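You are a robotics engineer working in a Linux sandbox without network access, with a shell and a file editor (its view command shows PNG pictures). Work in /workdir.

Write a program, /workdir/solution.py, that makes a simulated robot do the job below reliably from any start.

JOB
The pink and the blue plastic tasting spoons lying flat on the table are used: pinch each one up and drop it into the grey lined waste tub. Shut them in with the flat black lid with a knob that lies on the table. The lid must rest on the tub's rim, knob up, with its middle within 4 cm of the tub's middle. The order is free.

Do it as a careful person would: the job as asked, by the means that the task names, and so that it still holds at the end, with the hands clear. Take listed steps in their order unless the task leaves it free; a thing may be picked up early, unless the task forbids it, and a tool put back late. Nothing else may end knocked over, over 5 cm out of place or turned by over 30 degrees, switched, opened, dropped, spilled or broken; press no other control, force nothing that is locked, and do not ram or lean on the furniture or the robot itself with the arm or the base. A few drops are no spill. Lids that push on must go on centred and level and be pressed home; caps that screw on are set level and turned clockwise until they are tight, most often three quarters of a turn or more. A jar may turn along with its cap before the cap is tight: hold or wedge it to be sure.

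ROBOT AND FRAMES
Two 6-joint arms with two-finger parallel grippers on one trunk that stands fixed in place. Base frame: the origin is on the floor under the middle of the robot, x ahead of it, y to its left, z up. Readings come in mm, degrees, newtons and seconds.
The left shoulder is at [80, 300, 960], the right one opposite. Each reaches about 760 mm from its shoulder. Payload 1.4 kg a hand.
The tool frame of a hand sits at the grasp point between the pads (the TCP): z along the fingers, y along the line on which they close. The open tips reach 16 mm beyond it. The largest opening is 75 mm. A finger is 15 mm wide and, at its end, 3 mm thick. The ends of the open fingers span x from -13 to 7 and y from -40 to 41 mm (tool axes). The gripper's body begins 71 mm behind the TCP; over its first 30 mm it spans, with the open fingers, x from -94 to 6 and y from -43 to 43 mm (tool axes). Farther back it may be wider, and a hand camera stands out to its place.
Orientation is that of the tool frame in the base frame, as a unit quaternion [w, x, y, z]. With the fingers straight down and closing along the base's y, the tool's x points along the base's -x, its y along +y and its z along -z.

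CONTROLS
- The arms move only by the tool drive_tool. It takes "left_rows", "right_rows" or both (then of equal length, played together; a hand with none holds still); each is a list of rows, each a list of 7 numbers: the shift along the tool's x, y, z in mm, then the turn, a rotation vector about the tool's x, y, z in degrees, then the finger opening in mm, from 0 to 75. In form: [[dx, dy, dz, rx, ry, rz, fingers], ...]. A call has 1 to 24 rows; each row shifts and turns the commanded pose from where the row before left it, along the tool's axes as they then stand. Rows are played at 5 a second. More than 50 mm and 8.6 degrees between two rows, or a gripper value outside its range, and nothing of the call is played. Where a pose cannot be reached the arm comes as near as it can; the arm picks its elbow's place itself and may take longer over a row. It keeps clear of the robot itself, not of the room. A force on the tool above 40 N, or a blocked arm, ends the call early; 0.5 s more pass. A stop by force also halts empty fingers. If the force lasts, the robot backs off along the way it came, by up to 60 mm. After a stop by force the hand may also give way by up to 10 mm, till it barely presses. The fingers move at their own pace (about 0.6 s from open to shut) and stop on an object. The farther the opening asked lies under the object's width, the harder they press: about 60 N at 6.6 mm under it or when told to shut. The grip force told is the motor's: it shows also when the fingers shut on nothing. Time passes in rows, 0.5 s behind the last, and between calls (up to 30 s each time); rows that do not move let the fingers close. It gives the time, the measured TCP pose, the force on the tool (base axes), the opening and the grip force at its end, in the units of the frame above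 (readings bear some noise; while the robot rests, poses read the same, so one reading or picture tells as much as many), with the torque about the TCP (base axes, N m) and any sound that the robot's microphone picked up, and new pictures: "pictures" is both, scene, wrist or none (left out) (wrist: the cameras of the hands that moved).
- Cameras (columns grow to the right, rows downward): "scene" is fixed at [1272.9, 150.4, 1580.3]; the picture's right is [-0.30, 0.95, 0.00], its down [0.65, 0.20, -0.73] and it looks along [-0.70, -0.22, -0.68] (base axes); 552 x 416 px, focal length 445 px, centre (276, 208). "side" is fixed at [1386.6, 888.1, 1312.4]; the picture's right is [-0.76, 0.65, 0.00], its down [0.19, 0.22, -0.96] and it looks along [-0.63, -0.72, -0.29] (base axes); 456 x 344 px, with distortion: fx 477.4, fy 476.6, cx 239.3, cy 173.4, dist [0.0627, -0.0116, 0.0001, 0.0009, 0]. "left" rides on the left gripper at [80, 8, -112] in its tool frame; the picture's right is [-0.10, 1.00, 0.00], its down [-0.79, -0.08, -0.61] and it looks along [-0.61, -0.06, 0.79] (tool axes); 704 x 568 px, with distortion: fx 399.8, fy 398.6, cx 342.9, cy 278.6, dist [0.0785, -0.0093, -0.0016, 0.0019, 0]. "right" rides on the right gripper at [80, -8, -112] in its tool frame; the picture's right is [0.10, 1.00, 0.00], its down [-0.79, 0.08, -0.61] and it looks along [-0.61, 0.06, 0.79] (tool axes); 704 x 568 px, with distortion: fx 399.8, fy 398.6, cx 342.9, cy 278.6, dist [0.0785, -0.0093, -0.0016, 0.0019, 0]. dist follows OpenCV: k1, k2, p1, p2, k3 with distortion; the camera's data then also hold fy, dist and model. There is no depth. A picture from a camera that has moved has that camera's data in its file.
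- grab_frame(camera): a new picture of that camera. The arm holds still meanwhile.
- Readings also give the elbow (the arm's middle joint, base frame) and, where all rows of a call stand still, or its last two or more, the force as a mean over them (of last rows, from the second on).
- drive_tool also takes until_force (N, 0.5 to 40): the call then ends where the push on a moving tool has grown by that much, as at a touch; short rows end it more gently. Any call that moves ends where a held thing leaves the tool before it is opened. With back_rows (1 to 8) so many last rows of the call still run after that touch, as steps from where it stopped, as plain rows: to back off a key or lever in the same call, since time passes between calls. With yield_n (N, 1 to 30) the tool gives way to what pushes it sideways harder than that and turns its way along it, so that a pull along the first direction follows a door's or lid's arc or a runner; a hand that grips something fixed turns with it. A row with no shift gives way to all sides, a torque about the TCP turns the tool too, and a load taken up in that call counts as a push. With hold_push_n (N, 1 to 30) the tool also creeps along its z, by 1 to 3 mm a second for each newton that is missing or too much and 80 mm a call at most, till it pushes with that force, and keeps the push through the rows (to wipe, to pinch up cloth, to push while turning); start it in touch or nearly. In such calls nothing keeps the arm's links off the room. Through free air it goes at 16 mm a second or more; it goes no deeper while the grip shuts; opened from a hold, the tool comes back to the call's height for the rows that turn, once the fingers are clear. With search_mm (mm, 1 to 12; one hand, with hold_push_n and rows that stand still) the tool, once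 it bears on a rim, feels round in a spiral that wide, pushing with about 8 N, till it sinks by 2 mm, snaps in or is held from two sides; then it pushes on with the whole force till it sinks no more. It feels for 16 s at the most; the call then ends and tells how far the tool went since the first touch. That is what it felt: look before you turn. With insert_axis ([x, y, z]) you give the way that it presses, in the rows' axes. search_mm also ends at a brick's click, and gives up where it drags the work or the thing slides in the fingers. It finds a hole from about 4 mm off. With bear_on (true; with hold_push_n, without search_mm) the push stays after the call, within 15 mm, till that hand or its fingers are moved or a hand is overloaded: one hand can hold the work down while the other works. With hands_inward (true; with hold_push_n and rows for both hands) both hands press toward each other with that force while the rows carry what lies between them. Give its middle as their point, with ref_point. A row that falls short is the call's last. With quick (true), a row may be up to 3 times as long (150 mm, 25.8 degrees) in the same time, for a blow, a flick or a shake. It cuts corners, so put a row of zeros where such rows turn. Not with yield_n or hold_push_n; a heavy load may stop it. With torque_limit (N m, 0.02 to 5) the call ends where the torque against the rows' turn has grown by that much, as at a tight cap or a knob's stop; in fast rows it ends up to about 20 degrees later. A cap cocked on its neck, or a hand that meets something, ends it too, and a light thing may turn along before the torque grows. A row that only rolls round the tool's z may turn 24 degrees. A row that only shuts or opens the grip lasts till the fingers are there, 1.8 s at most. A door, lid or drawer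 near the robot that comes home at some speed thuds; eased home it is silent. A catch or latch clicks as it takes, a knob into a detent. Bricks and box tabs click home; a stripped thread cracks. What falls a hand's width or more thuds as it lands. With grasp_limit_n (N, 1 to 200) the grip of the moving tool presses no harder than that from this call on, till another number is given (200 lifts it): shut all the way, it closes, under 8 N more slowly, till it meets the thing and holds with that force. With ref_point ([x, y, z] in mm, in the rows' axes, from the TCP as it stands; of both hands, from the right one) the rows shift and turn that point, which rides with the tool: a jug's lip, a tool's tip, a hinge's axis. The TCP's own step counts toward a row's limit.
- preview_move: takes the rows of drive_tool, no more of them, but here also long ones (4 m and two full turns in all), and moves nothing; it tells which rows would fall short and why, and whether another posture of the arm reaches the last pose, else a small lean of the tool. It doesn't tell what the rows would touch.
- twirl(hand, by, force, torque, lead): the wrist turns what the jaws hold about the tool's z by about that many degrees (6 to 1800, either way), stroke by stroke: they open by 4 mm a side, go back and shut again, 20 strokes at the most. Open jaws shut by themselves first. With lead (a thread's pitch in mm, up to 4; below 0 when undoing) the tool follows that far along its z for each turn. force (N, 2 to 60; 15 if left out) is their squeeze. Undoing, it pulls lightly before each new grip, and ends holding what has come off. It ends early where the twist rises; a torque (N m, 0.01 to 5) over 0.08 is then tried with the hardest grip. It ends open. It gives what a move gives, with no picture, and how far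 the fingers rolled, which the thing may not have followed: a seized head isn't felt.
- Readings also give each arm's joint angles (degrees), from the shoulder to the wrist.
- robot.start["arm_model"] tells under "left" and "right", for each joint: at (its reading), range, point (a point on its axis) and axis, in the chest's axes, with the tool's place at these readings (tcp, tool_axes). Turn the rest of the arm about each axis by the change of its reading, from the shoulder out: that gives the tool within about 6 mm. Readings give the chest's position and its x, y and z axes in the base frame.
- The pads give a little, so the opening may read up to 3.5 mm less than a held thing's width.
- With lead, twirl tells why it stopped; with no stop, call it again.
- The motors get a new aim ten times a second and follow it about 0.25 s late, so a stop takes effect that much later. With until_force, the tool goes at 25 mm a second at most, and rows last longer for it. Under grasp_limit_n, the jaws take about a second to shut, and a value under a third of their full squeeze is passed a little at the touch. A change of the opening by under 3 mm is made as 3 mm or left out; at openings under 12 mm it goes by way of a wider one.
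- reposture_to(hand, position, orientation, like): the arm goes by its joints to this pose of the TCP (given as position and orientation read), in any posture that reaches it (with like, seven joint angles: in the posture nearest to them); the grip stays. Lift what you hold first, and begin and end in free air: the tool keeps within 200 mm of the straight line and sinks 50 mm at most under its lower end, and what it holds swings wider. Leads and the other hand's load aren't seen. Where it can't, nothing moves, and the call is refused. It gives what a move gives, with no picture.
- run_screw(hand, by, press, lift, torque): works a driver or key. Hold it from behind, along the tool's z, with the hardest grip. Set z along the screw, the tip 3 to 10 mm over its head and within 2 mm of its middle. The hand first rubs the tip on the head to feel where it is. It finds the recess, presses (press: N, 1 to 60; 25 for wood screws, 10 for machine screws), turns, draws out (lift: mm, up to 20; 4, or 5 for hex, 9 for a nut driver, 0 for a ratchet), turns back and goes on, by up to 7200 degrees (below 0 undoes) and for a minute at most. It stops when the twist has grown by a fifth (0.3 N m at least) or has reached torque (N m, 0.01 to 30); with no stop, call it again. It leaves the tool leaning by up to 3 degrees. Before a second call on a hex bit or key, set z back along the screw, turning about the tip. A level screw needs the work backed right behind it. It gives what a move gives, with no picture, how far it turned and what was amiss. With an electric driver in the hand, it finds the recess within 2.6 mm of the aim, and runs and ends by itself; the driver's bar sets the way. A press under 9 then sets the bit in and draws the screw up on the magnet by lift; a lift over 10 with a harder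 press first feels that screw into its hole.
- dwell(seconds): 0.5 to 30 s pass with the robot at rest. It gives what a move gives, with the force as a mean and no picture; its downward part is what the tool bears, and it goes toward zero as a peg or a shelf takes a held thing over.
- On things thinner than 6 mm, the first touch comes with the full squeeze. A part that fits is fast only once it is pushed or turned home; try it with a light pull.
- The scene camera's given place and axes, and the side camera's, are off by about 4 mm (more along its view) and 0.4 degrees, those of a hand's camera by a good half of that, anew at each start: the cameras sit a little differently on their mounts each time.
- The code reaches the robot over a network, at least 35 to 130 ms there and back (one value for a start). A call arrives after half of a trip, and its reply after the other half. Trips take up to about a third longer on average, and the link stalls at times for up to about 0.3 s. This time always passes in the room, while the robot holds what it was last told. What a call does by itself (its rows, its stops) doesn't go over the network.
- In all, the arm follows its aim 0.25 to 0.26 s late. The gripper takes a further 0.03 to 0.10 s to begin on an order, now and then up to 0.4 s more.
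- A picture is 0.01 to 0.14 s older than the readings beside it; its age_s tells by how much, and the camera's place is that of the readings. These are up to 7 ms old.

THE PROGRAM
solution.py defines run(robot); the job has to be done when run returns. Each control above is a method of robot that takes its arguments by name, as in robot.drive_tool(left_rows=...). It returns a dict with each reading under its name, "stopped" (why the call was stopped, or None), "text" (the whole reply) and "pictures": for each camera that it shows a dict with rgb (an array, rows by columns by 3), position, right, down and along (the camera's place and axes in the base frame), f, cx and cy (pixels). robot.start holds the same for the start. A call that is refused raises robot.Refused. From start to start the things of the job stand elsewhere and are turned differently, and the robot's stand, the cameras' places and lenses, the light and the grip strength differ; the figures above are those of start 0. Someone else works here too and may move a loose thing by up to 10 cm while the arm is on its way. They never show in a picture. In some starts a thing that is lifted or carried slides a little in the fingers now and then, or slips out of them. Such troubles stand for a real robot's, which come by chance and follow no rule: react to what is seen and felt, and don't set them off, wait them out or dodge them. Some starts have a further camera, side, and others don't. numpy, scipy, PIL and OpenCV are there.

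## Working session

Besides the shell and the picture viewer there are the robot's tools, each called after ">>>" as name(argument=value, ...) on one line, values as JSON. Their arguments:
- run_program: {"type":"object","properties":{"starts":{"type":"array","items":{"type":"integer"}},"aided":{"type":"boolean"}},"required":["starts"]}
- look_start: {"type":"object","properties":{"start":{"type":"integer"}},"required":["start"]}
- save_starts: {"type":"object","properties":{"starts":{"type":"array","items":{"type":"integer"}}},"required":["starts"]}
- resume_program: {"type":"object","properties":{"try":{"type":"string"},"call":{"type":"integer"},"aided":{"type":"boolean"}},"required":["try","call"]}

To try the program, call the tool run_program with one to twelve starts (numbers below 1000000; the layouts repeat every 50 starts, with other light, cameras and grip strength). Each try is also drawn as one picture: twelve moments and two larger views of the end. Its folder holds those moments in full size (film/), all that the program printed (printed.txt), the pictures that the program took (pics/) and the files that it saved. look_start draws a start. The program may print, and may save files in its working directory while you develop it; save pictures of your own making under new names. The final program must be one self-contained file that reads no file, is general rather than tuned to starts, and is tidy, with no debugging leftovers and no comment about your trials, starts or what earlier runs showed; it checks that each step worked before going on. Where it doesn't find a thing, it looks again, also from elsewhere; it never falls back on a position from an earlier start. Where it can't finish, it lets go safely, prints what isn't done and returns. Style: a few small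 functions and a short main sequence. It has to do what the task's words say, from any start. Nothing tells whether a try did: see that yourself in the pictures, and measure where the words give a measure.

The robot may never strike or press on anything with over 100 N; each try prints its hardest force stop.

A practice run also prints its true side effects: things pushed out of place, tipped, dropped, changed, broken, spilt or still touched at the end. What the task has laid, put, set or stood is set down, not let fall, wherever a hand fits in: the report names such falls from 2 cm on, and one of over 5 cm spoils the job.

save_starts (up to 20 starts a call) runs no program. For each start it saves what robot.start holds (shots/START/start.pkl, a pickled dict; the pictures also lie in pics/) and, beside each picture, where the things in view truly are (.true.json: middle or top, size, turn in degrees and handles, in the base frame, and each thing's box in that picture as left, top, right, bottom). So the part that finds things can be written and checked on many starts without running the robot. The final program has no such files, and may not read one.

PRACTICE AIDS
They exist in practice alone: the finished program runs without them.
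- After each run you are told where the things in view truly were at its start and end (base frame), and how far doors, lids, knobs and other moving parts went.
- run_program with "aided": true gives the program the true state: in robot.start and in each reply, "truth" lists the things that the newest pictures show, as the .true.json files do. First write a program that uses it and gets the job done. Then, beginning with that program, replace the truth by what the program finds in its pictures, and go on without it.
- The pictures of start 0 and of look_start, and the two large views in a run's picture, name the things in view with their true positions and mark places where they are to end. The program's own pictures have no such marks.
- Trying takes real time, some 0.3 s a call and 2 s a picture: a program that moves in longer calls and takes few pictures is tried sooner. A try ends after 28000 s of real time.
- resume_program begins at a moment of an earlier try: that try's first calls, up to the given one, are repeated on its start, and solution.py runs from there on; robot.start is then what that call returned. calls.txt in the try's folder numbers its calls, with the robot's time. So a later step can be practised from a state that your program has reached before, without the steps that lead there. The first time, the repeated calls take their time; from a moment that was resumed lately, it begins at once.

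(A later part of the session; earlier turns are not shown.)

View /workdir/v/a.png

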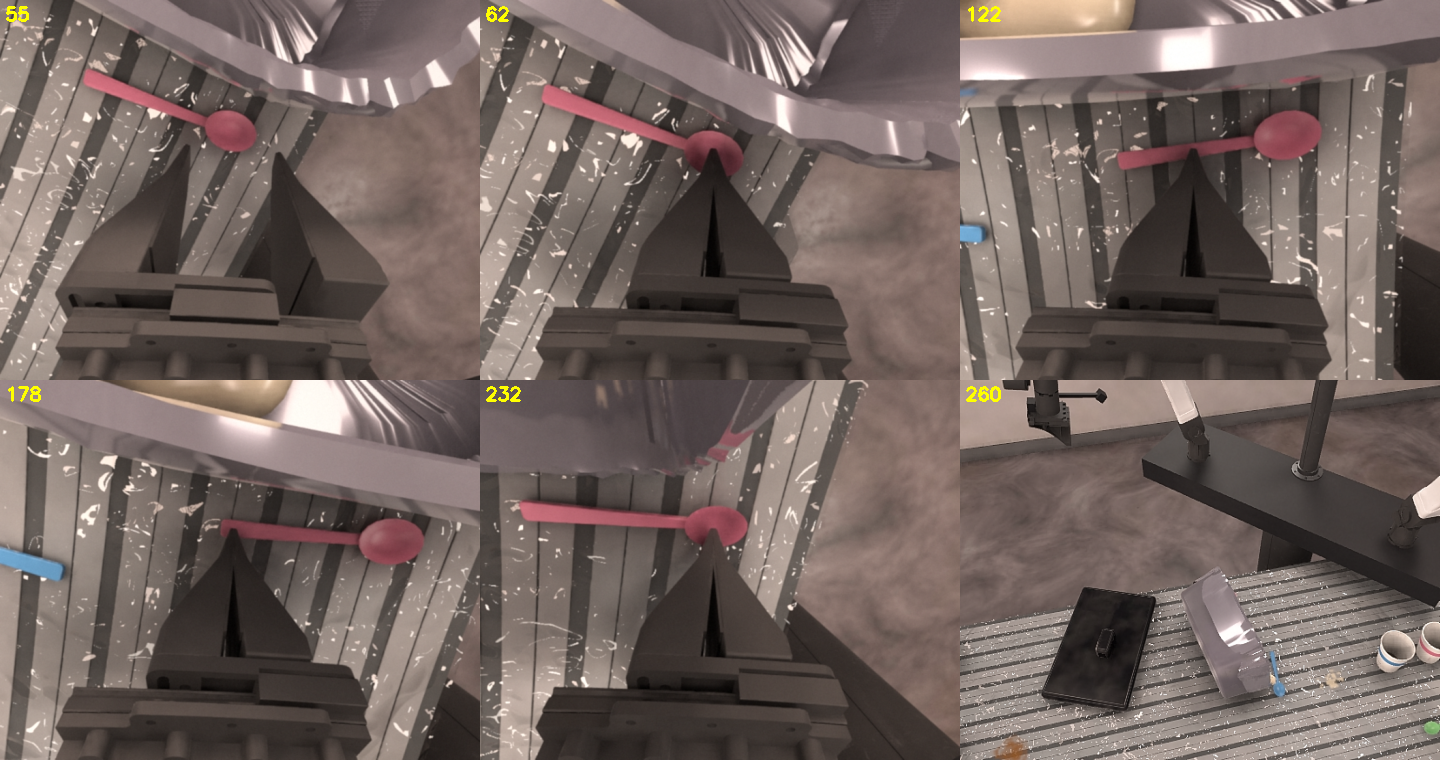

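```bash
cd /workdir && cat src/1_head.py src/2_arm.py src/4_plan.py
```

```text
"""Drop the pink and the blue spoon into the waste tub and set the lid on it.

Lengths are in mm and angles in degrees. A place (of a thing) or a pose (of a hand) is
(x, y, z, yaw, bank, lean): turned about z, then about its own x, then about its own -y.
A hand with all three angles at zero points straight down and closes along the base's y.
"""
from contextlib import suppress
from copy import copy

import cv2
import numpy as np
from scipy import ndimage
from scipy.optimize import least_squares
from scipy.spatial import ConvexHull, cKDTree
from scipy.spatial.transform import Rotation


class Trouble(Exception):
    """A step did not work."""


def check(condition, complaint):
    if not condition:
        raise Trouble(complaint)


# ---------------------------------------------------------------- geometry

LEVEL = np.array([1, 1, 0, 0, 0, 0])


def turn(axes, angles):
    return Rotation.from_euler(axes, angles, degrees=True).as_matrix()


def grid(*axes):
    """All combinations of the values, one to a row."""
    return np.stack(np.meshgrid(*axes, indexing="ij"), -1).reshape(-1, len(axes)).astype(float)


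def wrap(angle, period=360):
    return (angle + period / 2) % period - period / 2


def ring(a, b, z, squareness=2.0, count=32):
    """Points round an ellipse, or with more squareness round a rounded rectangle."""
    angle = np.linspace(0, 2 * np.pi, count, endpoint=False)
    rays = np.c_[np.cos(angle), np.sin(angle)]
    return np.c_[rays / np.linalg.norm(rays, squareness, axis=1, keepdims=True) * [a, b], np.full(count, z)]


def axes_of(place):
    return turn("ZXY", place[..., 3:] * [1, 1, -1])


def placed(points, place):
    """A thing's own points in the base frame, for one place or many."""
    return np.asarray(points) @ np.swapaxes(axes_of(place), -1, -2) + place[..., None, :3]


def own(points, place):
    """Points of the base frame in a thing's own axes."""
    return (points - place[..., None, :3]) @ axes_of(place)


def tool_axes(pose):
    return axes_of(pose) * [-1, 1, -1]


def as_pose(position, axes):
    angles = Rotation.from_matrix(axes * [-1, 1, -1]).as_euler("ZXY", degrees=True)
    return np.concatenate([position, angles * [1, 1, -1]], -1)


def gripping(place, grip):
    """The hand's pose for a grip that is given in the axes of a thing at that place."""
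    axes = axes_of(place)
    return as_pose(place[..., :3] + (axes @ grip[..., :3, None])[..., 0], axes @ tool_axes(grip))


def shifted(pose, tool=(0, 0, 0), up=0):
    """The pose moved along the tool's axes, and upward."""
    moved = np.array(pose, float)
    moved[..., :3] += tool_axes(moved) @ np.asarray(tool, float)
    moved[..., 2] += up
    return moved


def at_height(pose, height):
    return shifted(pose, up=height - pose[..., 2])


def around(place, distance):
    steps = np.linspace(-distance, distance, 11)
    return place + grid(steps, steps, [0], [-12, 0, 12], [0], [0])


def apart(a, b):
    """The level distance."""
    return np.linalg.norm(a[..., :2] - b[..., :2], axis=-1)


# ---------------------------------------------------------------- shapes

TABLE = 750.0
RIM = 109.0
CARRY_LEVEL = TABLE + RIM + 50
COLOURS = ("pink", "blue")

# In each thing's own axes, from its underside: tub, cup, lid (slab and knob) and spoon (bowl and handle).
TUB = np.vstack([ring(107, 62, 0, 4.6), ring(122, 78, 50, 4.6), ring(127, 83, 103, 4.6)])
CUP = np.vstack([ring(r, r, z) for r, z in ((28, 20), (32, 45), (36, 71))])
SLAB = grid([-96, 96], [-144, 144], [1, 18])
KNOB = np.vstack([ring(16.2, 30, 19, 8), ring(16.2, 30, 42, 8), ring(13, 27, 47.5, 8)]) + [-14, 10, 0]
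KNOB_MIDDLE = np.array([-14, 10, 33])
KNOB_WIDTHS = np.array([32, 60])
BOWL = np.vstack([ring(16.5, 12.1, 4.7), ring(9, 7, 1)]) + [36.1, 0, 0]
HANDLE = np.vstack([grid([-54], [-4.55, 4.55], [0.5, 2.5]), grid([22], [-2.65, 2.65], [1, 2.85])])
MIDLINE = grid(range(-50, 51, 5), [0], [2])

# The arms, and the plate on which they stand.
SIDES = {"left": 1, "right": -1}
UPPER_ARM, FOREARM, WRIST_LINK, ELBOW_KINK = 264.0, 252.3, 74.0, 13.76
JOINT_MIN = np.array([-110, -60, 24, -84, -84, -114])
JOINT_MAX = np.array([110, 114, 170, 84, 84, 114])
SHOULDER_PLATE = grid([110, 135, 160], np.arange(-430, 431, 10), [800, 830, 860])
TRAVEL_HEIGHT = 960

# In the tool's axes; the balls (x, y, z, radius) fill the hand and its camera.
WRIST = np.array([-44.1, 0, -166.3])
TIP = np.array([3.0, 0, 16])
BACK = np.array([0, 0, -32.0])
HAND_BALLS = np.vstack([
    [[86, 0, -120, 20], [50, 0, -118, 10], [15, 0, -116, 10], [-44, 0, -115, 32], [-44, 0, -170, 45]],
    grid([-8, -44, -80], [-32, 0, 32], [-72], [18]),
    grid([-8], [-28, 28], [-40], [15]),
    grid([-3], [-23, 23], [-15], [9])])


def gap(lids, tub):
    """The level distance from the tub's rim to a lid at each of these places."""
    rim = own(placed(ring(130, 84, 0, 4.6, 64), tub), lids * [1, 1, 1, 1, 0, 0])
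    return (abs(rim) - SLAB.max(0))[..., :2].max(2).min(1)


def askew(lid, tub):
    """The angle between the long sides of lid and tub."""
    return abs(wrap(lid[..., 3] - tub[3] - 90, 180))


# ---------------------------------------------------------------- arms

class Arm:
    """One arm. Its joints are soft, so each move is reckoned from the measured pose."""

    def __init__(self, robot, name):
        self.robot, self.name, self.reply = robot, name, robot.start
        self.opening, self.holding, self.taken_at = 75, None, None
        self.base = np.array([60.0, 300 * SIDES[name], 960])

    @property
    def pose(self):
        axes = Rotation.from_quat(np.roll(self.reply[self.name + "_orientation"], -1)).as_matrix()
        return as_pose(self.reply[self.name + "_position"], axes)

    @property
    def width(self):
        return self.reply[self.name + "_gripper_width"]

    @property
    def push(self):
        return self.reply[self.name + "_ft_force"][2]

    def slack(self, poses, pull=0):
        """Degrees left to the nearest joint limit, with the hand drawn toward the shoulder by pull."""
        axes = tool_axes(poses)
        wrist = poses[:, :3] + axes @ WRIST - self.base
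        swing = np.degrees(np.arctan2(wrist[:, 1], wrist[:, 0]))
        pitch, side, roll = Rotation.from_matrix(turn("Z", -swing) @ axes).as_euler("YXZ", degrees=True).T
        out = np.hypot(wrist[:, 0], wrist[:, 1]) - 20 - pull
        span = wrist[:, 2] + 1j * out - WRIST_LINK * np.exp(1j * np.radians(pitch))
        bend = np.arccos(np.clip((abs(span) ** 2 - UPPER_ARM ** 2 - FOREARM ** 2) / (2 * UPPER_ARM * FOREARM), -1, 1))
        shoulder = np.angle(span / (UPPER_ARM + FOREARM * np.exp(1j * bend)), deg=True)
        elbow = np.degrees(bend) + ELBOW_KINK
        joints = np.stack(np.broadcast_arrays(swing, shoulder, elbow, pitch % 360 - shoulder - elbow, side, roll), -1)
        return np.minimum(joints - JOINT_MIN, JOINT_MAX - joints).min(-1)

    def within_reach(self, poses, slack=1):
        """The poses, drawn in or pushed out on their level as far as needed."""
        flat, pulls = poses.reshape(-1, 6), np.r_[np.arange(0, 17, 0.5) ** 2, -10, -25, -50]
        pull = pulls[np.argmax(np.minimum(self.slack(flat, pulls[:, None]), slack), 0)]
        outward = (shifted(flat, WRIST) - np.r_[self.base, 0, 0, 0]) * LEVEL
        return (flat - outward * (pull / np.linalg.norm(outward, axis=1))[:, None]).reshape(poses.shape)

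    def arc(self, start, goal, shares):
        """Poses on the way round the shoulder, at these shares of it."""
        path = start + np.multiply.outer(shares, goal - start)
        first, last = ((pose[..., :2] - self.base[:2]) @ [1, 1j] for pose in (start, goal))
        flat = first * np.exp(np.multiply.outer(shares, np.log(last / first)))
        path[..., :2] = self.base[:2] + np.stack([flat.real, flat.imag], -1)
        return path

    def drive(self, rows):
        rows = [[*map(float, row), float(self.opening)] for row in rows]
        self.reply = self.robot.drive_tool(**{self.name + "_rows": rows})
        if self.holding and self.width < 2:
            lost, self.holding = self.holding, None
            raise Trouble(f"the {lost} is not in the {self.name} hand")

    def grip(self, opening, thing=None):
        self.opening, self.holding, self.taken_at = opening, thing, self.pose
        self.drive(np.zeros((3, 6)))

    def head_for(self, goal, step=30, start=None):
        """One smooth stroke toward the goal, with rows of about step mm."""
        start = self.pose if start is None else start
        way = goal - start
        count = int(max(np.linalg.norm(way[:3]), 6 * np.linalg.norm(way[3:])) / step) + 3
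        eased = np.sin(np.linspace(0, np.pi / 2, count + 1)[1:]) ** 2
        path = np.vstack([start, self.within_reach(self.arc(start, goal, eased))])
        axes = Rotation.from_matrix(tool_axes(path))
        back = axes[:-1].inv()
        shifts, turns = back.apply(np.diff(path[:, :3], axis=0)), (back * axes[1:]).as_rotvec(degrees=True)
        parts = np.maximum(np.linalg.norm(shifts, axis=1) / 48, np.linalg.norm(turns, axis=1) / 8).astype(int) + 1
        self.drive(np.repeat(np.c_[shifts, turns] / parts[:, None], parts, 0)[:24])

    def move(self, goal, step=30, near=8):
        """Go as near to the goal as the arm reaches."""
        aim = self.within_reach(goal, 1 if near < 8 else 8)
        miss, stalls = np.inf, 0
        while True:
            before, miss = miss, max(abs(aim - self.pose)[:3].max(), 1.5 * abs(wrap(aim - self.pose))[3:].max())
            stalls += miss > before - 3
            landed = self.push > 6 and self.pose[2] > aim[2]
            if miss < (20 if landed else near) or stalls > 2:
                break
            self.head_for(aim, step)
        check(miss < 20, f"the {self.name} arm did not get to its goal")

    def touch_down(self, drop):
        """Sink by about drop, and on until the hand bears on something and sinks no more."""
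        self.head_for(shifted(self.pose, up=-drop), 6)
        stalls = 0
        for _ in range(50):
            height = self.pose[2]
            self.head_for(shifted(self.pose, up=-5), 3)
            stalls = stalls + 1 if height - self.pose[2] < 1.5 else 0
            if stalls and self.push > 8 - 1.5 * stalls:
                return
        raise Trouble(f"the {self.name} hand met nothing on its way down")

    def slide(self, press, shift):
        """Slide a thing along under the shut fingertips. To keep a light push, the aim runs ahead of the hand."""
        self.opening = 0
        self.move(shifted(press, up=16), 10, near=3)
        self.touch_down(12)
        look(self, self.name)  # DEBUG
        aim, count = shifted(self.pose, up=-8), max(np.linalg.norm(shift) / 7, 1)
        for step in range(int(count) + 5):
            error = press + shift * min(step / count, 1.1) - self.pose
            error[2] = max(np.clip(2 * (self.push - 6), -8, 8), self.pose[2] - 44 - aim[2])
            goal = self.within_reach(aim + error.clip(-12, 12))
            self.head_for(goal, 8, aim)
            aim = self.pose if self.reply["stopped"] else goal
        look(self, self.name)  # DEBUG
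        self.head_for(shifted(self.pose, up=5), 10, aim)

    def lift_off(self):
        """Take off the push, straight upward, until the hand begins to rise."""
        height = self.pose[2]
        for _ in range(12):
            if self.pose[2] < height + 3:
                self.head_for(shifted(self.pose, up=7))

    def back_off(self):
        self.lift_off()
        self.move(shifted(self.pose, BACK, 20), 10, near=15)

    def rise(self):
        if self.pose[2] < TRAVEL_HEIGHT - 15:
            self.move(at_height(self.pose, TRAVEL_HEIGHT), near=15)

    def go_over(self, goal):
        self.rise()
        self.move(at_height(goal, max(goal[2], TRAVEL_HEIGHT)), near=12)

    def swing_to(self, bearing, reach, height, lean):
        """Hold the hand out from the shoulder; the bearing counts outward."""
        yaw = bearing * SIDES[self.name]
        self.go_over(np.r_[self.base[:2] + reach * turn("Z", yaw)[:2, 0], height, yaw, 0, lean])

    def let_go(self):
        """Set down whatever is held, right here."""
        if self.holding:
            self.touch_down(5)
            self.grip(min(75, self.width + 40))

    def park(self):
        """Put back whatever is held, and get out of the cameras' way."""
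        if self.holding and apart(self.pose, self.taken_at) > 70:
            self.go_over(self.taken_at)
        self.let_go()
        if self.pose[2] < TRAVEL_HEIGHT - 30:
            self.back_off()
        self.swing_to(46, 360, TRAVEL_HEIGHT, 10)


# ---------------------------------------------------------------- planning

TOO_COSTLY = 30

# Where the hand stops to look on its way down: (so many times BACK, so many mm up).
SPOON_STOPS = [(2, 0), (1, 0)]
LID_STOPS = [(1, 55), (1, 20)]


def lack(value, wanted):
    """A cost that is 0 where the value is as large as wanted, and 1 where it is zero."""
    return np.maximum(0, 1 - value / wanted) ** 2


def cheapest(costs, *options):
    best = np.argmin(costs)
    return (costs[best], *(option[best] for option in options))


def best_arm(arms, plan, *details):
    """The arm with the cheapest plan, followed by that plan."""
    return min(((arm, *plan(arm, *details)) for arm in arms), key=lambda choice: choice[1])


def obstacles(tub, *others):
    wall = np.linspace(ring(110, 65, 0, 4.6, 64), ring(130, 84, RIM + 6, 4.6, 64), 10).reshape(-1, 3)
    return cKDTree(np.vstack([placed(wall, tub), SHOULDER_PLATE, *others]))


def clearance(poses, things, balls=HAND_BALLS):
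    centres = placed(balls[:, :3] * [-1, 1, -1], poses)
    return (things.query(centres, distance_upper_bound=100)[0] - balls[:, 3]).min(1)


def approach_cost(arm, poses, things, stops):
    """What it costs to bring the hand down to these poses by way of the stops."""
    slack = arm.slack(poses)
    costs = np.where(slack > 0, 5 * lack(slack, 22), np.inf)
    if slack.max() > 0:
        poses = poses[slack > 0]
        way = [poses] + [shifted(poses, back * BACK, up) for back, up in stops]
        way += [shifted(way[1], up=up) for up in (40, 80)]
        costs[slack > 0] += 18 * lack(np.min([clearance(arm.within_reach(stop), things) for stop in way], 0), 35)
    return costs


def choose_grip(arm, spoon, grips, costs, things, tried, like=None):
    """The cheapest grip on a spoon: with the hand clear of the table, unlike those tried and near the one it is like."""
    body = HAND_BALLS[HAND_BALLS[:, 2] < -50]
    costs += 8 * lack((placed(body[:, :3] * [-1, 1, -1], grips)[..., 2] - body[:, 3]).min(1), 35)
    costs += sum(4 * lack(np.linalg.norm((grips - grip) * [0.5, 0, 0, 1, 3, 0.5], axis=1), 40) for grip in tried)
    if like is not None:
        costs += (abs(grips - like).max(1) / 8) ** 2
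    poses = gripping(spoon, grips)
    fair = np.argsort(costs + 99 * (arm.slack(poses) < 0))[:3000]
    return cheapest(costs[fair] + approach_cost(arm, poses[fair], things, SPOON_STOPS), grips[fair])


def plan_pinch(arm, spoon, *context):
    """A grip on the handle. Tips that bank, or that lean and are askew, ride over it."""
    along, flip, skew, bank, lean = grid(
        range(-42, 7, 16), [0, 180], range(-42, 43, 7), range(-12, 13, 3), range(-24, 49, 4)).T
    grips = shifted(np.c_[along, 0 * along, 0 * along, flip + skew, bank, lean], -TIP)
    costs = ((along + 8) / 30) ** 2 + (skew / 25) ** 2 + (bank / 7) ** 2 + ((lean - 4) / 35) ** 2
    costs += (bank / 6.5) ** 4 + (skew / 20) ** 4 * (abs(lean) + 3) / 8
    return choose_grip(arm, spoon, grips, costs, *context)


def plan_press(arm, spoon, *context):
    """Where to set the shut fingertips on a spoon in order to slide it."""
    along, yaw, bank, lean = grid([-42, -10, 36], range(-180, 180, 15), range(-54, 55, 6), range(-24, 49, 6)).T
    grips = shifted(np.c_[along, 0 * along, 0 * along + 2, yaw, bank, lean], -TIP)
    return choose_grip(arm, spoon, grips, 5 + (bank / 35) ** 2 + (lean / 40) ** 2, *context)


def plan_slide(arm, spoon, press, things, edge):
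    """A shift that brings the spoon within easy reach, clear of other things and of the table's edge."""
    shifts = grid(range(-140, 141, 20), range(-140, 141, 20), *[[0]] * 4)
    costs = np.linalg.norm(shifts, axis=1) / 60 + ((apart(spoon + shifts, arm.base) - 530).clip(0) / 40) ** 2
    costs += 50 * lack(own((spoon + shifts)[:, :3], edge)[:, 0], 80)
    for part in np.linspace(shifts / 3, shifts, 3):
        costs += 10 * lack(clearance(spoon + part, things, np.insert(MIDLINE, 3, 10, axis=1)), 80)
        costs += 10 * lack(clearance(press + part, things), 40) + 5 * lack(arm.slack(press + part), 15)
    return shifts[np.argmin(costs)]


def plan_drop(arm, tub, grip):
    """A pose that holds the spoon in the tub's mouth."""
    spoon = own(grid([-48, 0, 48], [0], [3]), grip) * [-1, 1, -1]
    x, y, z, yaw, lean = grid(
        range(-50, 51, 25), [-15, 0, 15], range(85, 146, 15), range(-150, 151, 10), range(0, 61, 6)).T
    poses = shifted(np.c_[placed(np.c_[x, y, z], tub), yaw, 0 * yaw, lean], -spoon.mean(0))
    things, slack = obstacles(tub), np.minimum(arm.slack(poses), arm.slack(shifted(poses, up=160 - z)))
    costs = z / 60 + (lean / 50) ** 2 + 4 * lack(slack, 15) + 20 * lack(clearance(poses, things), 45)
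    costs += 15 * lack(clearance(shifted(poses, up=RIM - 20 - z), things, np.c_[spoon, [5, 5, 12]]), 70)
    return cheapest(np.where(slack > 0, costs, np.inf), poses)


def plan_carry(arm, lid, tub):
    """A grip on the knob and the lid's place on the tub: as square as this arm can set it."""
    yaw, lean = grid([90, -90, 0, 180], range(0, 53, 4)).T
    grips = shifted(np.c_[np.tile(KNOB_MIDDLE, (len(yaw), 1)), yaw, 0 * yaw, lean], (0, 0, -6))
    picks = gripping(lid, grips)
    costs = approach_cost(arm, picks, obstacles(tub), LID_STOPS) + 2 * lack(arm.slack(picks, -25), 15)
    costs += (lean / 40) ** 4 + 3 * (yaw % 180 == 0)
    ends = grid([tub[0]], [tub[1]], [TABLE + RIM], tub[3] + np.arange(0, 360, 5), [lid[4]], [lid[5]])
    g, e = grid(range(len(grips)), range(len(ends))).astype(int).T
    costs, grips, ends = costs[g], grips[g], ends[e]
    puts = gripping(ends, grips)
    reached, above = arm.within_reach(puts), arm.within_reach(shifted(puts, up=50), 8)
    short = np.where(arm.slack(reached) > 0, apart(reached, puts), np.inf)
    costs += askew(ends, tub) / 8 + 4 * (askew(ends, tub) > 6) + 2 * lack(arm.slack(reached), 15)
    costs += short / 8 + apart(above, puts) / 15
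    costs += abs(puts[:, 3] - picks[g, 3]) / 180
    return cheapest(np.where(short < 55, costs, np.inf), grips, ends)


def plan_lift(arm, pose, lid, tub):
    """A sideways shift with which the lid rises clear of the tub."""
    shifts = grid(range(-45, 46, 15), range(-45, 46, 15), *[[0]] * 4)
    way = [lid + arm.within_reach(shifted(pose + shifts, up=up)) - pose for up in (25, 80, 140)]
    costs = 10 * lack(np.min([gap(lids, tub) for lids in way], 0), 55) + np.linalg.norm(shifts, axis=1) / 100
    return shifts[np.argmin(costs)]


def plan_drag(arm, lid, tub, edge):
    """Where to press on the lid, and how far to slide it, so that its knob comes within reach."""
    x, y, lean = grid(range(-80, 81, 10), range(-125, 126, 10), range(8, 49, 8)).T
    tips = placed(np.c_[x, y, 0 * x + SLAB[:, 2].max()], lid)
    bearing = np.degrees(np.arctan2(*(tips - arm.base).T[1::-1]))
    grips = shifted(np.c_[own(tips, lid), bearing - lid[3], 0 * x, lean], -TIP)
    presses, things = gripping(lid, grips), obstacles(tub)
    base = approach_cost(arm, presses, things, LID_STOPS) + (lean / 35) ** 2 + (np.hypot(x, y) / 90) ** 2
    by_knob = (abs(np.c_[x, y] - KNOB_MIDDLE[:2]) < [45, 60]).all(1)
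    base[by_knob | (apart(tips, arm.base) > apart(lid, arm.base) - 40)] = np.inf
    plans = [(np.inf, None, None)]
    for shift in grid(range(-120, 1, 20), range(-80, 81, 20), *[[0]] * 4):
        gaps = gap(np.linspace(lid, lid + shift, 5), tub)
        if np.linalg.norm(shift) > 25 and gaps.min() >= min(30, gaps[0]) and own((lid + shift)[:3], edge)[0, 0] > 60:
            costs = base + 20 * lack(own(tips + shift[:3], edge)[:, 0], 50)
            costs += 30 * lack(clearance(presses + shift, things), 40)
            cost, press = cheapest(costs, grips)
            plans.append((cost + apart(shift, 0 * shift) / 60 + plan_carry(arm, lid + shift, tub)[0], press, shift))
    return min(plans, key=lambda plan: plan[0])
```

```bash
cd /workdir && cat src/5_steps.py; cat x5.py; cat dbg.py; cat mk.sh
```

```text
# ---------------------------------------------------------------- steps

class Job:
    """The arms, and what is known of the things on the table."""

    def __init__(self, robot):
        self.robot, self.arms = robot, [Arm(robot, name) for name in SIDES]
        self.tub, self.backdrop, self.cups, self.delivered = None, None, [], []
        self.tried = {colour: [] for colour in COLOURS}

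    def park(self):
        for arm in self.arms:
            arm.park()

    def views(self):
        """Pictures from the fixed cameras, then from the hands as they pass over the table."""
        for camera in ("scene", "side"):
            if camera in self.robot.start["pictures"]:
                yield View(self.robot, camera)
        for arm in self.arms:
            for bearing, reach, lean in ((-45, 250, -10), (-32, 450, 5), (5, 250, -10), (5, 430, 5)):
                arm.swing_to(bearing, reach, 980, lean)
                yield look(arm, arm.name)
            arm.park()

    def find(self, finder, *details):
        """What the finder makes of the first view in which it finds anything."""
        found = next((f for f in (finder(view, *details) for view in self.views()) if f is not None), None)
        self.park()
        return found

    def survey(self):
        """Clear the view, and see where the tub stands now."""
        self.park()
        first, self.tub = self.tub is None, self.find(find_tub, self.tub)
        check(self.tub is not None, "the tub is not to be seen")
        if first:
            self.cups = self.find(find_cups, self.tub) or []

    def persist(self, locate, act, *details, tries=8):
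        """Look and act by turns; true once the look finds nothing left to do."""
        for tries_left in range(tries, -1, -1):
            try:
                self.survey()
                place = locate(self, *details)
                if place is None:
                    return True
                if tries_left:
                    act(self, place, *details)
            except (Trouble, self.robot.Refused) as trouble:
                print("Trouble:", trouble)
        return False

    def stand_clear(self):
        for arm in self.arms:
            for step in (arm.park, arm.let_go, arm.park):
                with suppress(Trouble, self.robot.Refused):
                    step()


def home_in(job, arm, colour, spoon, grip, plan, things):
    """Bring the open hand down toward the spoon; gives its place as that hand has it, and the grip to suit."""
    arm.opening, seen = 45, spoon
    arm.go_over(shifted(gripping(spoon, grip), 2 * BACK))
    for back, up in SPOON_STOPS:
        arm.move(shifted(gripping(seen, grip), back * BACK, up), near=5)
        seen = find_spoon(look(arm, arm.name), colour, spoon)
        check(seen is not None, f"the {colour} spoon is not where it was seen")
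        if apart(seen, spoon) > SAME_PLACE:
            break
        cost, grip = plan(arm, seen, cKDTree(things.data + (seen - spoon)[:3]), job.tried[colour], grip)
        check(cost < TOO_COSTLY, f"the {colour} spoon is out of reach")
    return seen, grip


def pinch(arm, colour, spoon, grip):
    """With the tips kept lightly on the table, nudge the handle into line and then shut on it."""
    arm.opening = 30 + abs(wrap(grip[3], 180)) / 2
    arm.move(shifted(gripping(spoon, grip), up=16), 10, near=3)
    arm.touch_down(12)
    look(arm, arm.name)  # DEBUG
    for arm.opening in (24, 19, 15, 7, 15):
        arm.head_for(shifted(arm.pose, up=np.clip(arm.push - 5, -2.5, 3)))
    arm.grip(0, colour + " spoon")
    print("Pinch", colour, arm.name, shifted(grip, TIP)[[0, 3, 4, 5]], arm.width)  # DEBUG
    arm.back_off()


def drop(job, arm, grip):
    """Lower the spoon into the tub's mouth and let go."""
    planned_for = None
    while job.tub is not planned_for:
        cost, pose = plan_drop(arm, job.tub, grip)
        check(cost < TOO_COSTLY, "the tub is out of reach")
        arm.go_over(pose)
        planned_for, job.tub = job.tub, find_tub(look(arm, "scene"), job.tub)
    arm.move(pose, 20)
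    arm.grip(40)
    arm.rise()


def stray_spoon(job, colour):
    """Where the spoon lies, or None if it is in the tub."""
    spoon = job.find(lambda view: job.tub if shows_in_tub(view, colour, job.tub) else find_spoon(view, colour))
    check(spoon is not None or colour in job.delivered, f"the {colour} spoon is not to be seen")
    return None if spoon is job.tub else spoon


def bin_spoon(job, spoon, colour):
    """Pinch the spoon up and drop it in, or first slide it to a better place. If it turns up elsewhere, plan anew."""
    for _ in range(3):
        cups = [placed(CUP, cup) for cup in job.cups if apart(placed(MIDLINE, spoon), cup).min() > 30]
        things, edge = obstacles(job.tub, *cups), find_table_edge(View(job.robot, "scene"), placed(TUB, job.tub))
        choices = [(*best_arm(job.arms, plan, spoon, things, job.tried[colour]), plan) for plan in (plan_pinch, plan_press)]
        arm, cost, grip, plan = min(choices, key=lambda choice: choice[1])
        print("choice", [round(choice[1], 1) for choice in choices], edge)  # DEBUG
        check(cost < TOO_COSTLY, f"the {colour} spoon is out of reach")
        seen, grip = home_in(job, arm, colour, spoon, grip, plan, things)
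        if apart(seen, spoon) <= SAME_PLACE:
            job.tried[colour].append(grip)
            if plan is plan_press:
                print("Slide", colour, arm.name, shifted(grip, TIP)[[0, 3, 4, 5]], plan_slide(arm, spoon, gripping(spoon, grip), things, edge)[:2])  # DEBUG
                return arm.slide(gripping(seen, grip), plan_slide(arm, spoon, gripping(spoon, grip), things, edge))
            pinch(arm, colour, seen, grip)
            drop(job, arm, grip)
            return job.delivered.append(colour)
        print("Elsewhere", (seen - spoon)[:4])  # DEBUG
        spoon = seen
        arm.park()


def close_in(job, arm, lid, grip):
    """Bring the open hand to just above a grip on the lid; gives the lid's place as that hand has it."""
    arm.opening, seen = 75, lid
    arm.go_over(shifted(gripping(lid, grip), BACK))
    for back, up in LID_STOPS:
        arm.move(shifted(gripping(seen, grip), back * BACK, up), near=5)
        check(lid_stays(look(arm, "scene").changes(job.backdrop), lid), "the lid has been moved")
        seen = sight_lid(look(arm, arm.name), lid)
        print("sight", seen)  # DEBUG
    return seen


def lift(job, arm, lid, grip):
    """Grip the knob and raise the lid above the tub's rim; gives where that hand found the lid."""
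    outline = close_in(job, arm, lid, grip)
    seen, fit = sight_knob(look(arm, arm.name), outline)
    print("knob", seen, round(fit, 2))  # DEBUG
    check(fit > 0.42 and apart(seen, outline) < 28, "the knob is not where it was seen")
    seen[2] = (seen[2] + lid[2]) / 2
    pick = gripping(seen, grip)
    arm.move(shifted(pick, BACK, 5), 10, near=2.5)
    arm.move(pick, 8, near=4)
    look(arm, arm.name)  # DEBUG
    arm.grip(0, "lid")
    print("Knob", arm.name, arm.width, (arm.pose - pick)[:3], round(fit, 2))  # DEBUG
    check(min(abs(arm.width - KNOB_WIDTHS)) < 3, "the fingers are not square on the knob")
    arm.lift_off()
    if lid[2] < TABLE + RIM:
        pick = pick + plan_lift(arm, pick, lid, job.tub)
        arm.move(shifted(pick, up=25), 8)
    arm.move(shifted(pick, up=CARRY_LEVEL - lid[2]), 20, near=12)
    return seen


def set_on(job, arm, put, end):
    """Centre the lid over the tub by the scene camera, and set it down. The soft wrist creeps outward on landing."""
    arm.move(shifted(put, up=CARRY_LEVEL - end[2]), 20)
    view, expected = look(arm, "scene"), end + (arm.pose - put) * [1, 1, 1, 1, 0, 0]
    held, _ = fit_lid(view.changes(job.backdrop), around(expected, 20), lambda lids: apart(lids, expected) < 25)
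    view.ignore(placed(SLAB, held))
    job.tub = find_tub(view, job.tub)
    print("held", wrap(expected - held, 180))  # DEBUG
    put = put + (job.tub - end) * LEVEL + wrap(expected - held, 180) / 2
    put[:3] -= 8 * turn("Z", put[3])[:, 0]
    check(apart(arm.within_reach(put), put) < 55, "the tub is out of reach")
    arm.move(shifted(put, up=35), 15, near=6)
    arm.move(shifted(put, up=15), 8, near=6)
    arm.touch_down(12)
    arm.grip(75)


def stray_lid(job):
    """Where the lid lies, or None if it lies square on the tub."""
    lid = job.find(lambda view: find_lid(view.changes(job.backdrop), job.tub))
    check(lid is not None, "the lid is not to be seen")
    if job.backdrop is None:
        job.backdrop = View(job.robot, "scene")
        job.backdrop.ignore(placed(SLAB * 1.1, lid))
    off, skew = (22, 9) if job.delivered.count("lid") < 3 else (33, 20)
    return None if lid[2] == TABLE + RIM and apart(lid, job.tub) < off and askew(lid, job.tub) < skew else lid


def cover(job, lid):
    """Carry the lid onto the tub, or first draw it nearer where its knob is hard to reach."""
    arm, cost, grip, end = best_arm(job.arms, plan_carry, lid, job.tub)
    if lid[2] == TABLE and cost > 5:
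        nearest = min(job.arms, key=lambda arm: apart(arm.base, lid))
        edge = find_table_edge(View(job.robot, "scene"), placed(SLAB, lid), placed(TUB, job.tub))
        drag_cost, press, shift = plan_drag(nearest, lid, job.tub, edge)
        if drag_cost < min(cost, TOO_COSTLY):
            print("Drag", np.round([cost, drag_cost]), press, shift[:2])  # DEBUG
            return nearest.slide(gripping(close_in(job, nearest, lid, press), press), shift)
    check(cost < TOO_COSTLY, "the lid is out of reach")
    print("Carry", arm.name, round(cost), grip[3:], round(askew(end, job.tub)))  # DEBUG
    seen = lift(job, arm, lid, grip)
    set_on(job, arm, gripping(end + seen - lid, grip), end)
    job.delivered.append("lid")


def run(robot):
    job = Job(robot)
    left_out = [colour for colour in COLOURS if not job.persist(stray_spoon, bin_spoon, colour)]
    covered = not left_out and job.persist(stray_lid, cover)
    job.stand_clear()
    for colour in left_out:
        print(f"Not done: the {colour} spoon is not in the tub.")
    print("Done: both spoons are in the tub and the lid is on it." if covered else "Not done: the tub is not shut.")

_drop, _placed = drop, []
def drop(job, arm, grip):
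    what = arm.holding
    if what in _placed: return _drop(job, arm, grip)
    _placed.append(what)
    if "pink" in what:
        rim = placed(ring(143, 97, RIM + 30, 4.6, 64), job.tub); i = np.argmin(apart(rim, arm.pose))
        d = rim[(i + 1) % 64] - rim[i - 1]; yaw = np.degrees(np.arctan2(d[1], d[0]))
        pose = shifted(np.r_[rim[i], arm.pose[3] + wrap(yaw - arm.pose[3], 180), 0, 4], -TIP)
        pose[3] = wrap(pose[3] + 25, 180) - 25
    else:
        b = np.degrees(np.arctan2(arm.pose[1] - 300, arm.pose[0] - 60)).clip(-8, -2)
        pose = shifted(np.r_[arm.base[:2] + 680 * turn("Z", b)[:2, 0], TABLE + 25, b + 75, -38, 10], -TIP)
    arm.go_over(pose); arm.move(pose, 20); arm.grip(40); arm.rise()
    raise Trouble("left it on purpose")

def run(robot):
    job = Job(robot)
    print("Result", [job.persist(stray_spoon, bin_spoon, c, tries=6) for c in COLOURS])
    job.stand_clear()


# ---- development wrapper
import pickle, traceback
np.set_printoptions(precision=1, suppress=True, linewidth=200)
_run = run
class _Rec:
    def __init__(s, robot):
        s.r, s.start, s.Refused, s.log = robot, robot.start, robot.Refused, [('start', {}, robot.start)]
        s.f = open('trace.txt', 'w'); s.seen = set()
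    def __getattr__(s, n):
        def f(**k):
            r = getattr(s.r, n)(**k); s.log.append((n, k, r))
            line = f"{len(s.log)-1} {n} {k.get('camera','')}"
            for h in ('left', 'right'):
                if h + '_rows' in k and n == 'drive_tool':
                    a = Arm(s, h); a.reply = r
                    ex = [l for l in r['text'].split('\n') if not l.startswith(('left_', 'right_', 'chest', 'time', 'stops so far', 'left joints', 'right joints'))]
                    line = f"{len(s.log)-1} t={r['time']:.0f} {h[0]} n={len(k[h+'_rows'])} {a.pose} w={a.width} g={r[h+'_grasp_force']:.0f} F={r[h+'_ft_force']} {ex or ''}"
            if k.get('camera') == 'scene' and r.get('truth'):
                for t in r['truth']:
                    key = (t['name'], *t['centre'], t.get('yaw'), t.get('tilt'))
                    if key not in s.seen and any(w in t['name'] for w in ('spoon', 'lid', 'tub')):
                        s.seen.add(key); line += f" TRUE {t['name'][-5:]} {t['centre']} {t.get('yaw')} {t.get('tilt')};"
            s.f.write(line + '\n'); s.f.flush()
            return r
        return f
def run(robot):
    global print
    rec = _Rec(robot)
    import builtins
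    def print(*a):
        builtins.print('  #', *a, file=rec.f)
        if isinstance(a[0], str) and a[0][:1].isupper(): builtins.print(*a)
    try: _run(rec)
    except Exception: print('EXC', traceback.format_exc()[-600:])
    builtins.print('calls', len(rec.log))
    pickle.dump(rec.log, open('log.pkl', 'wb')); rec.f.close()
cd /workdir
if [ "$1" = final ]; then cat src/*.py | grep -v '# DEBUG' > solution.py; else cat src/*.py dbg.py > solution.py; fi
python3 -m py_compile solution.py && wc -l solution.py
```

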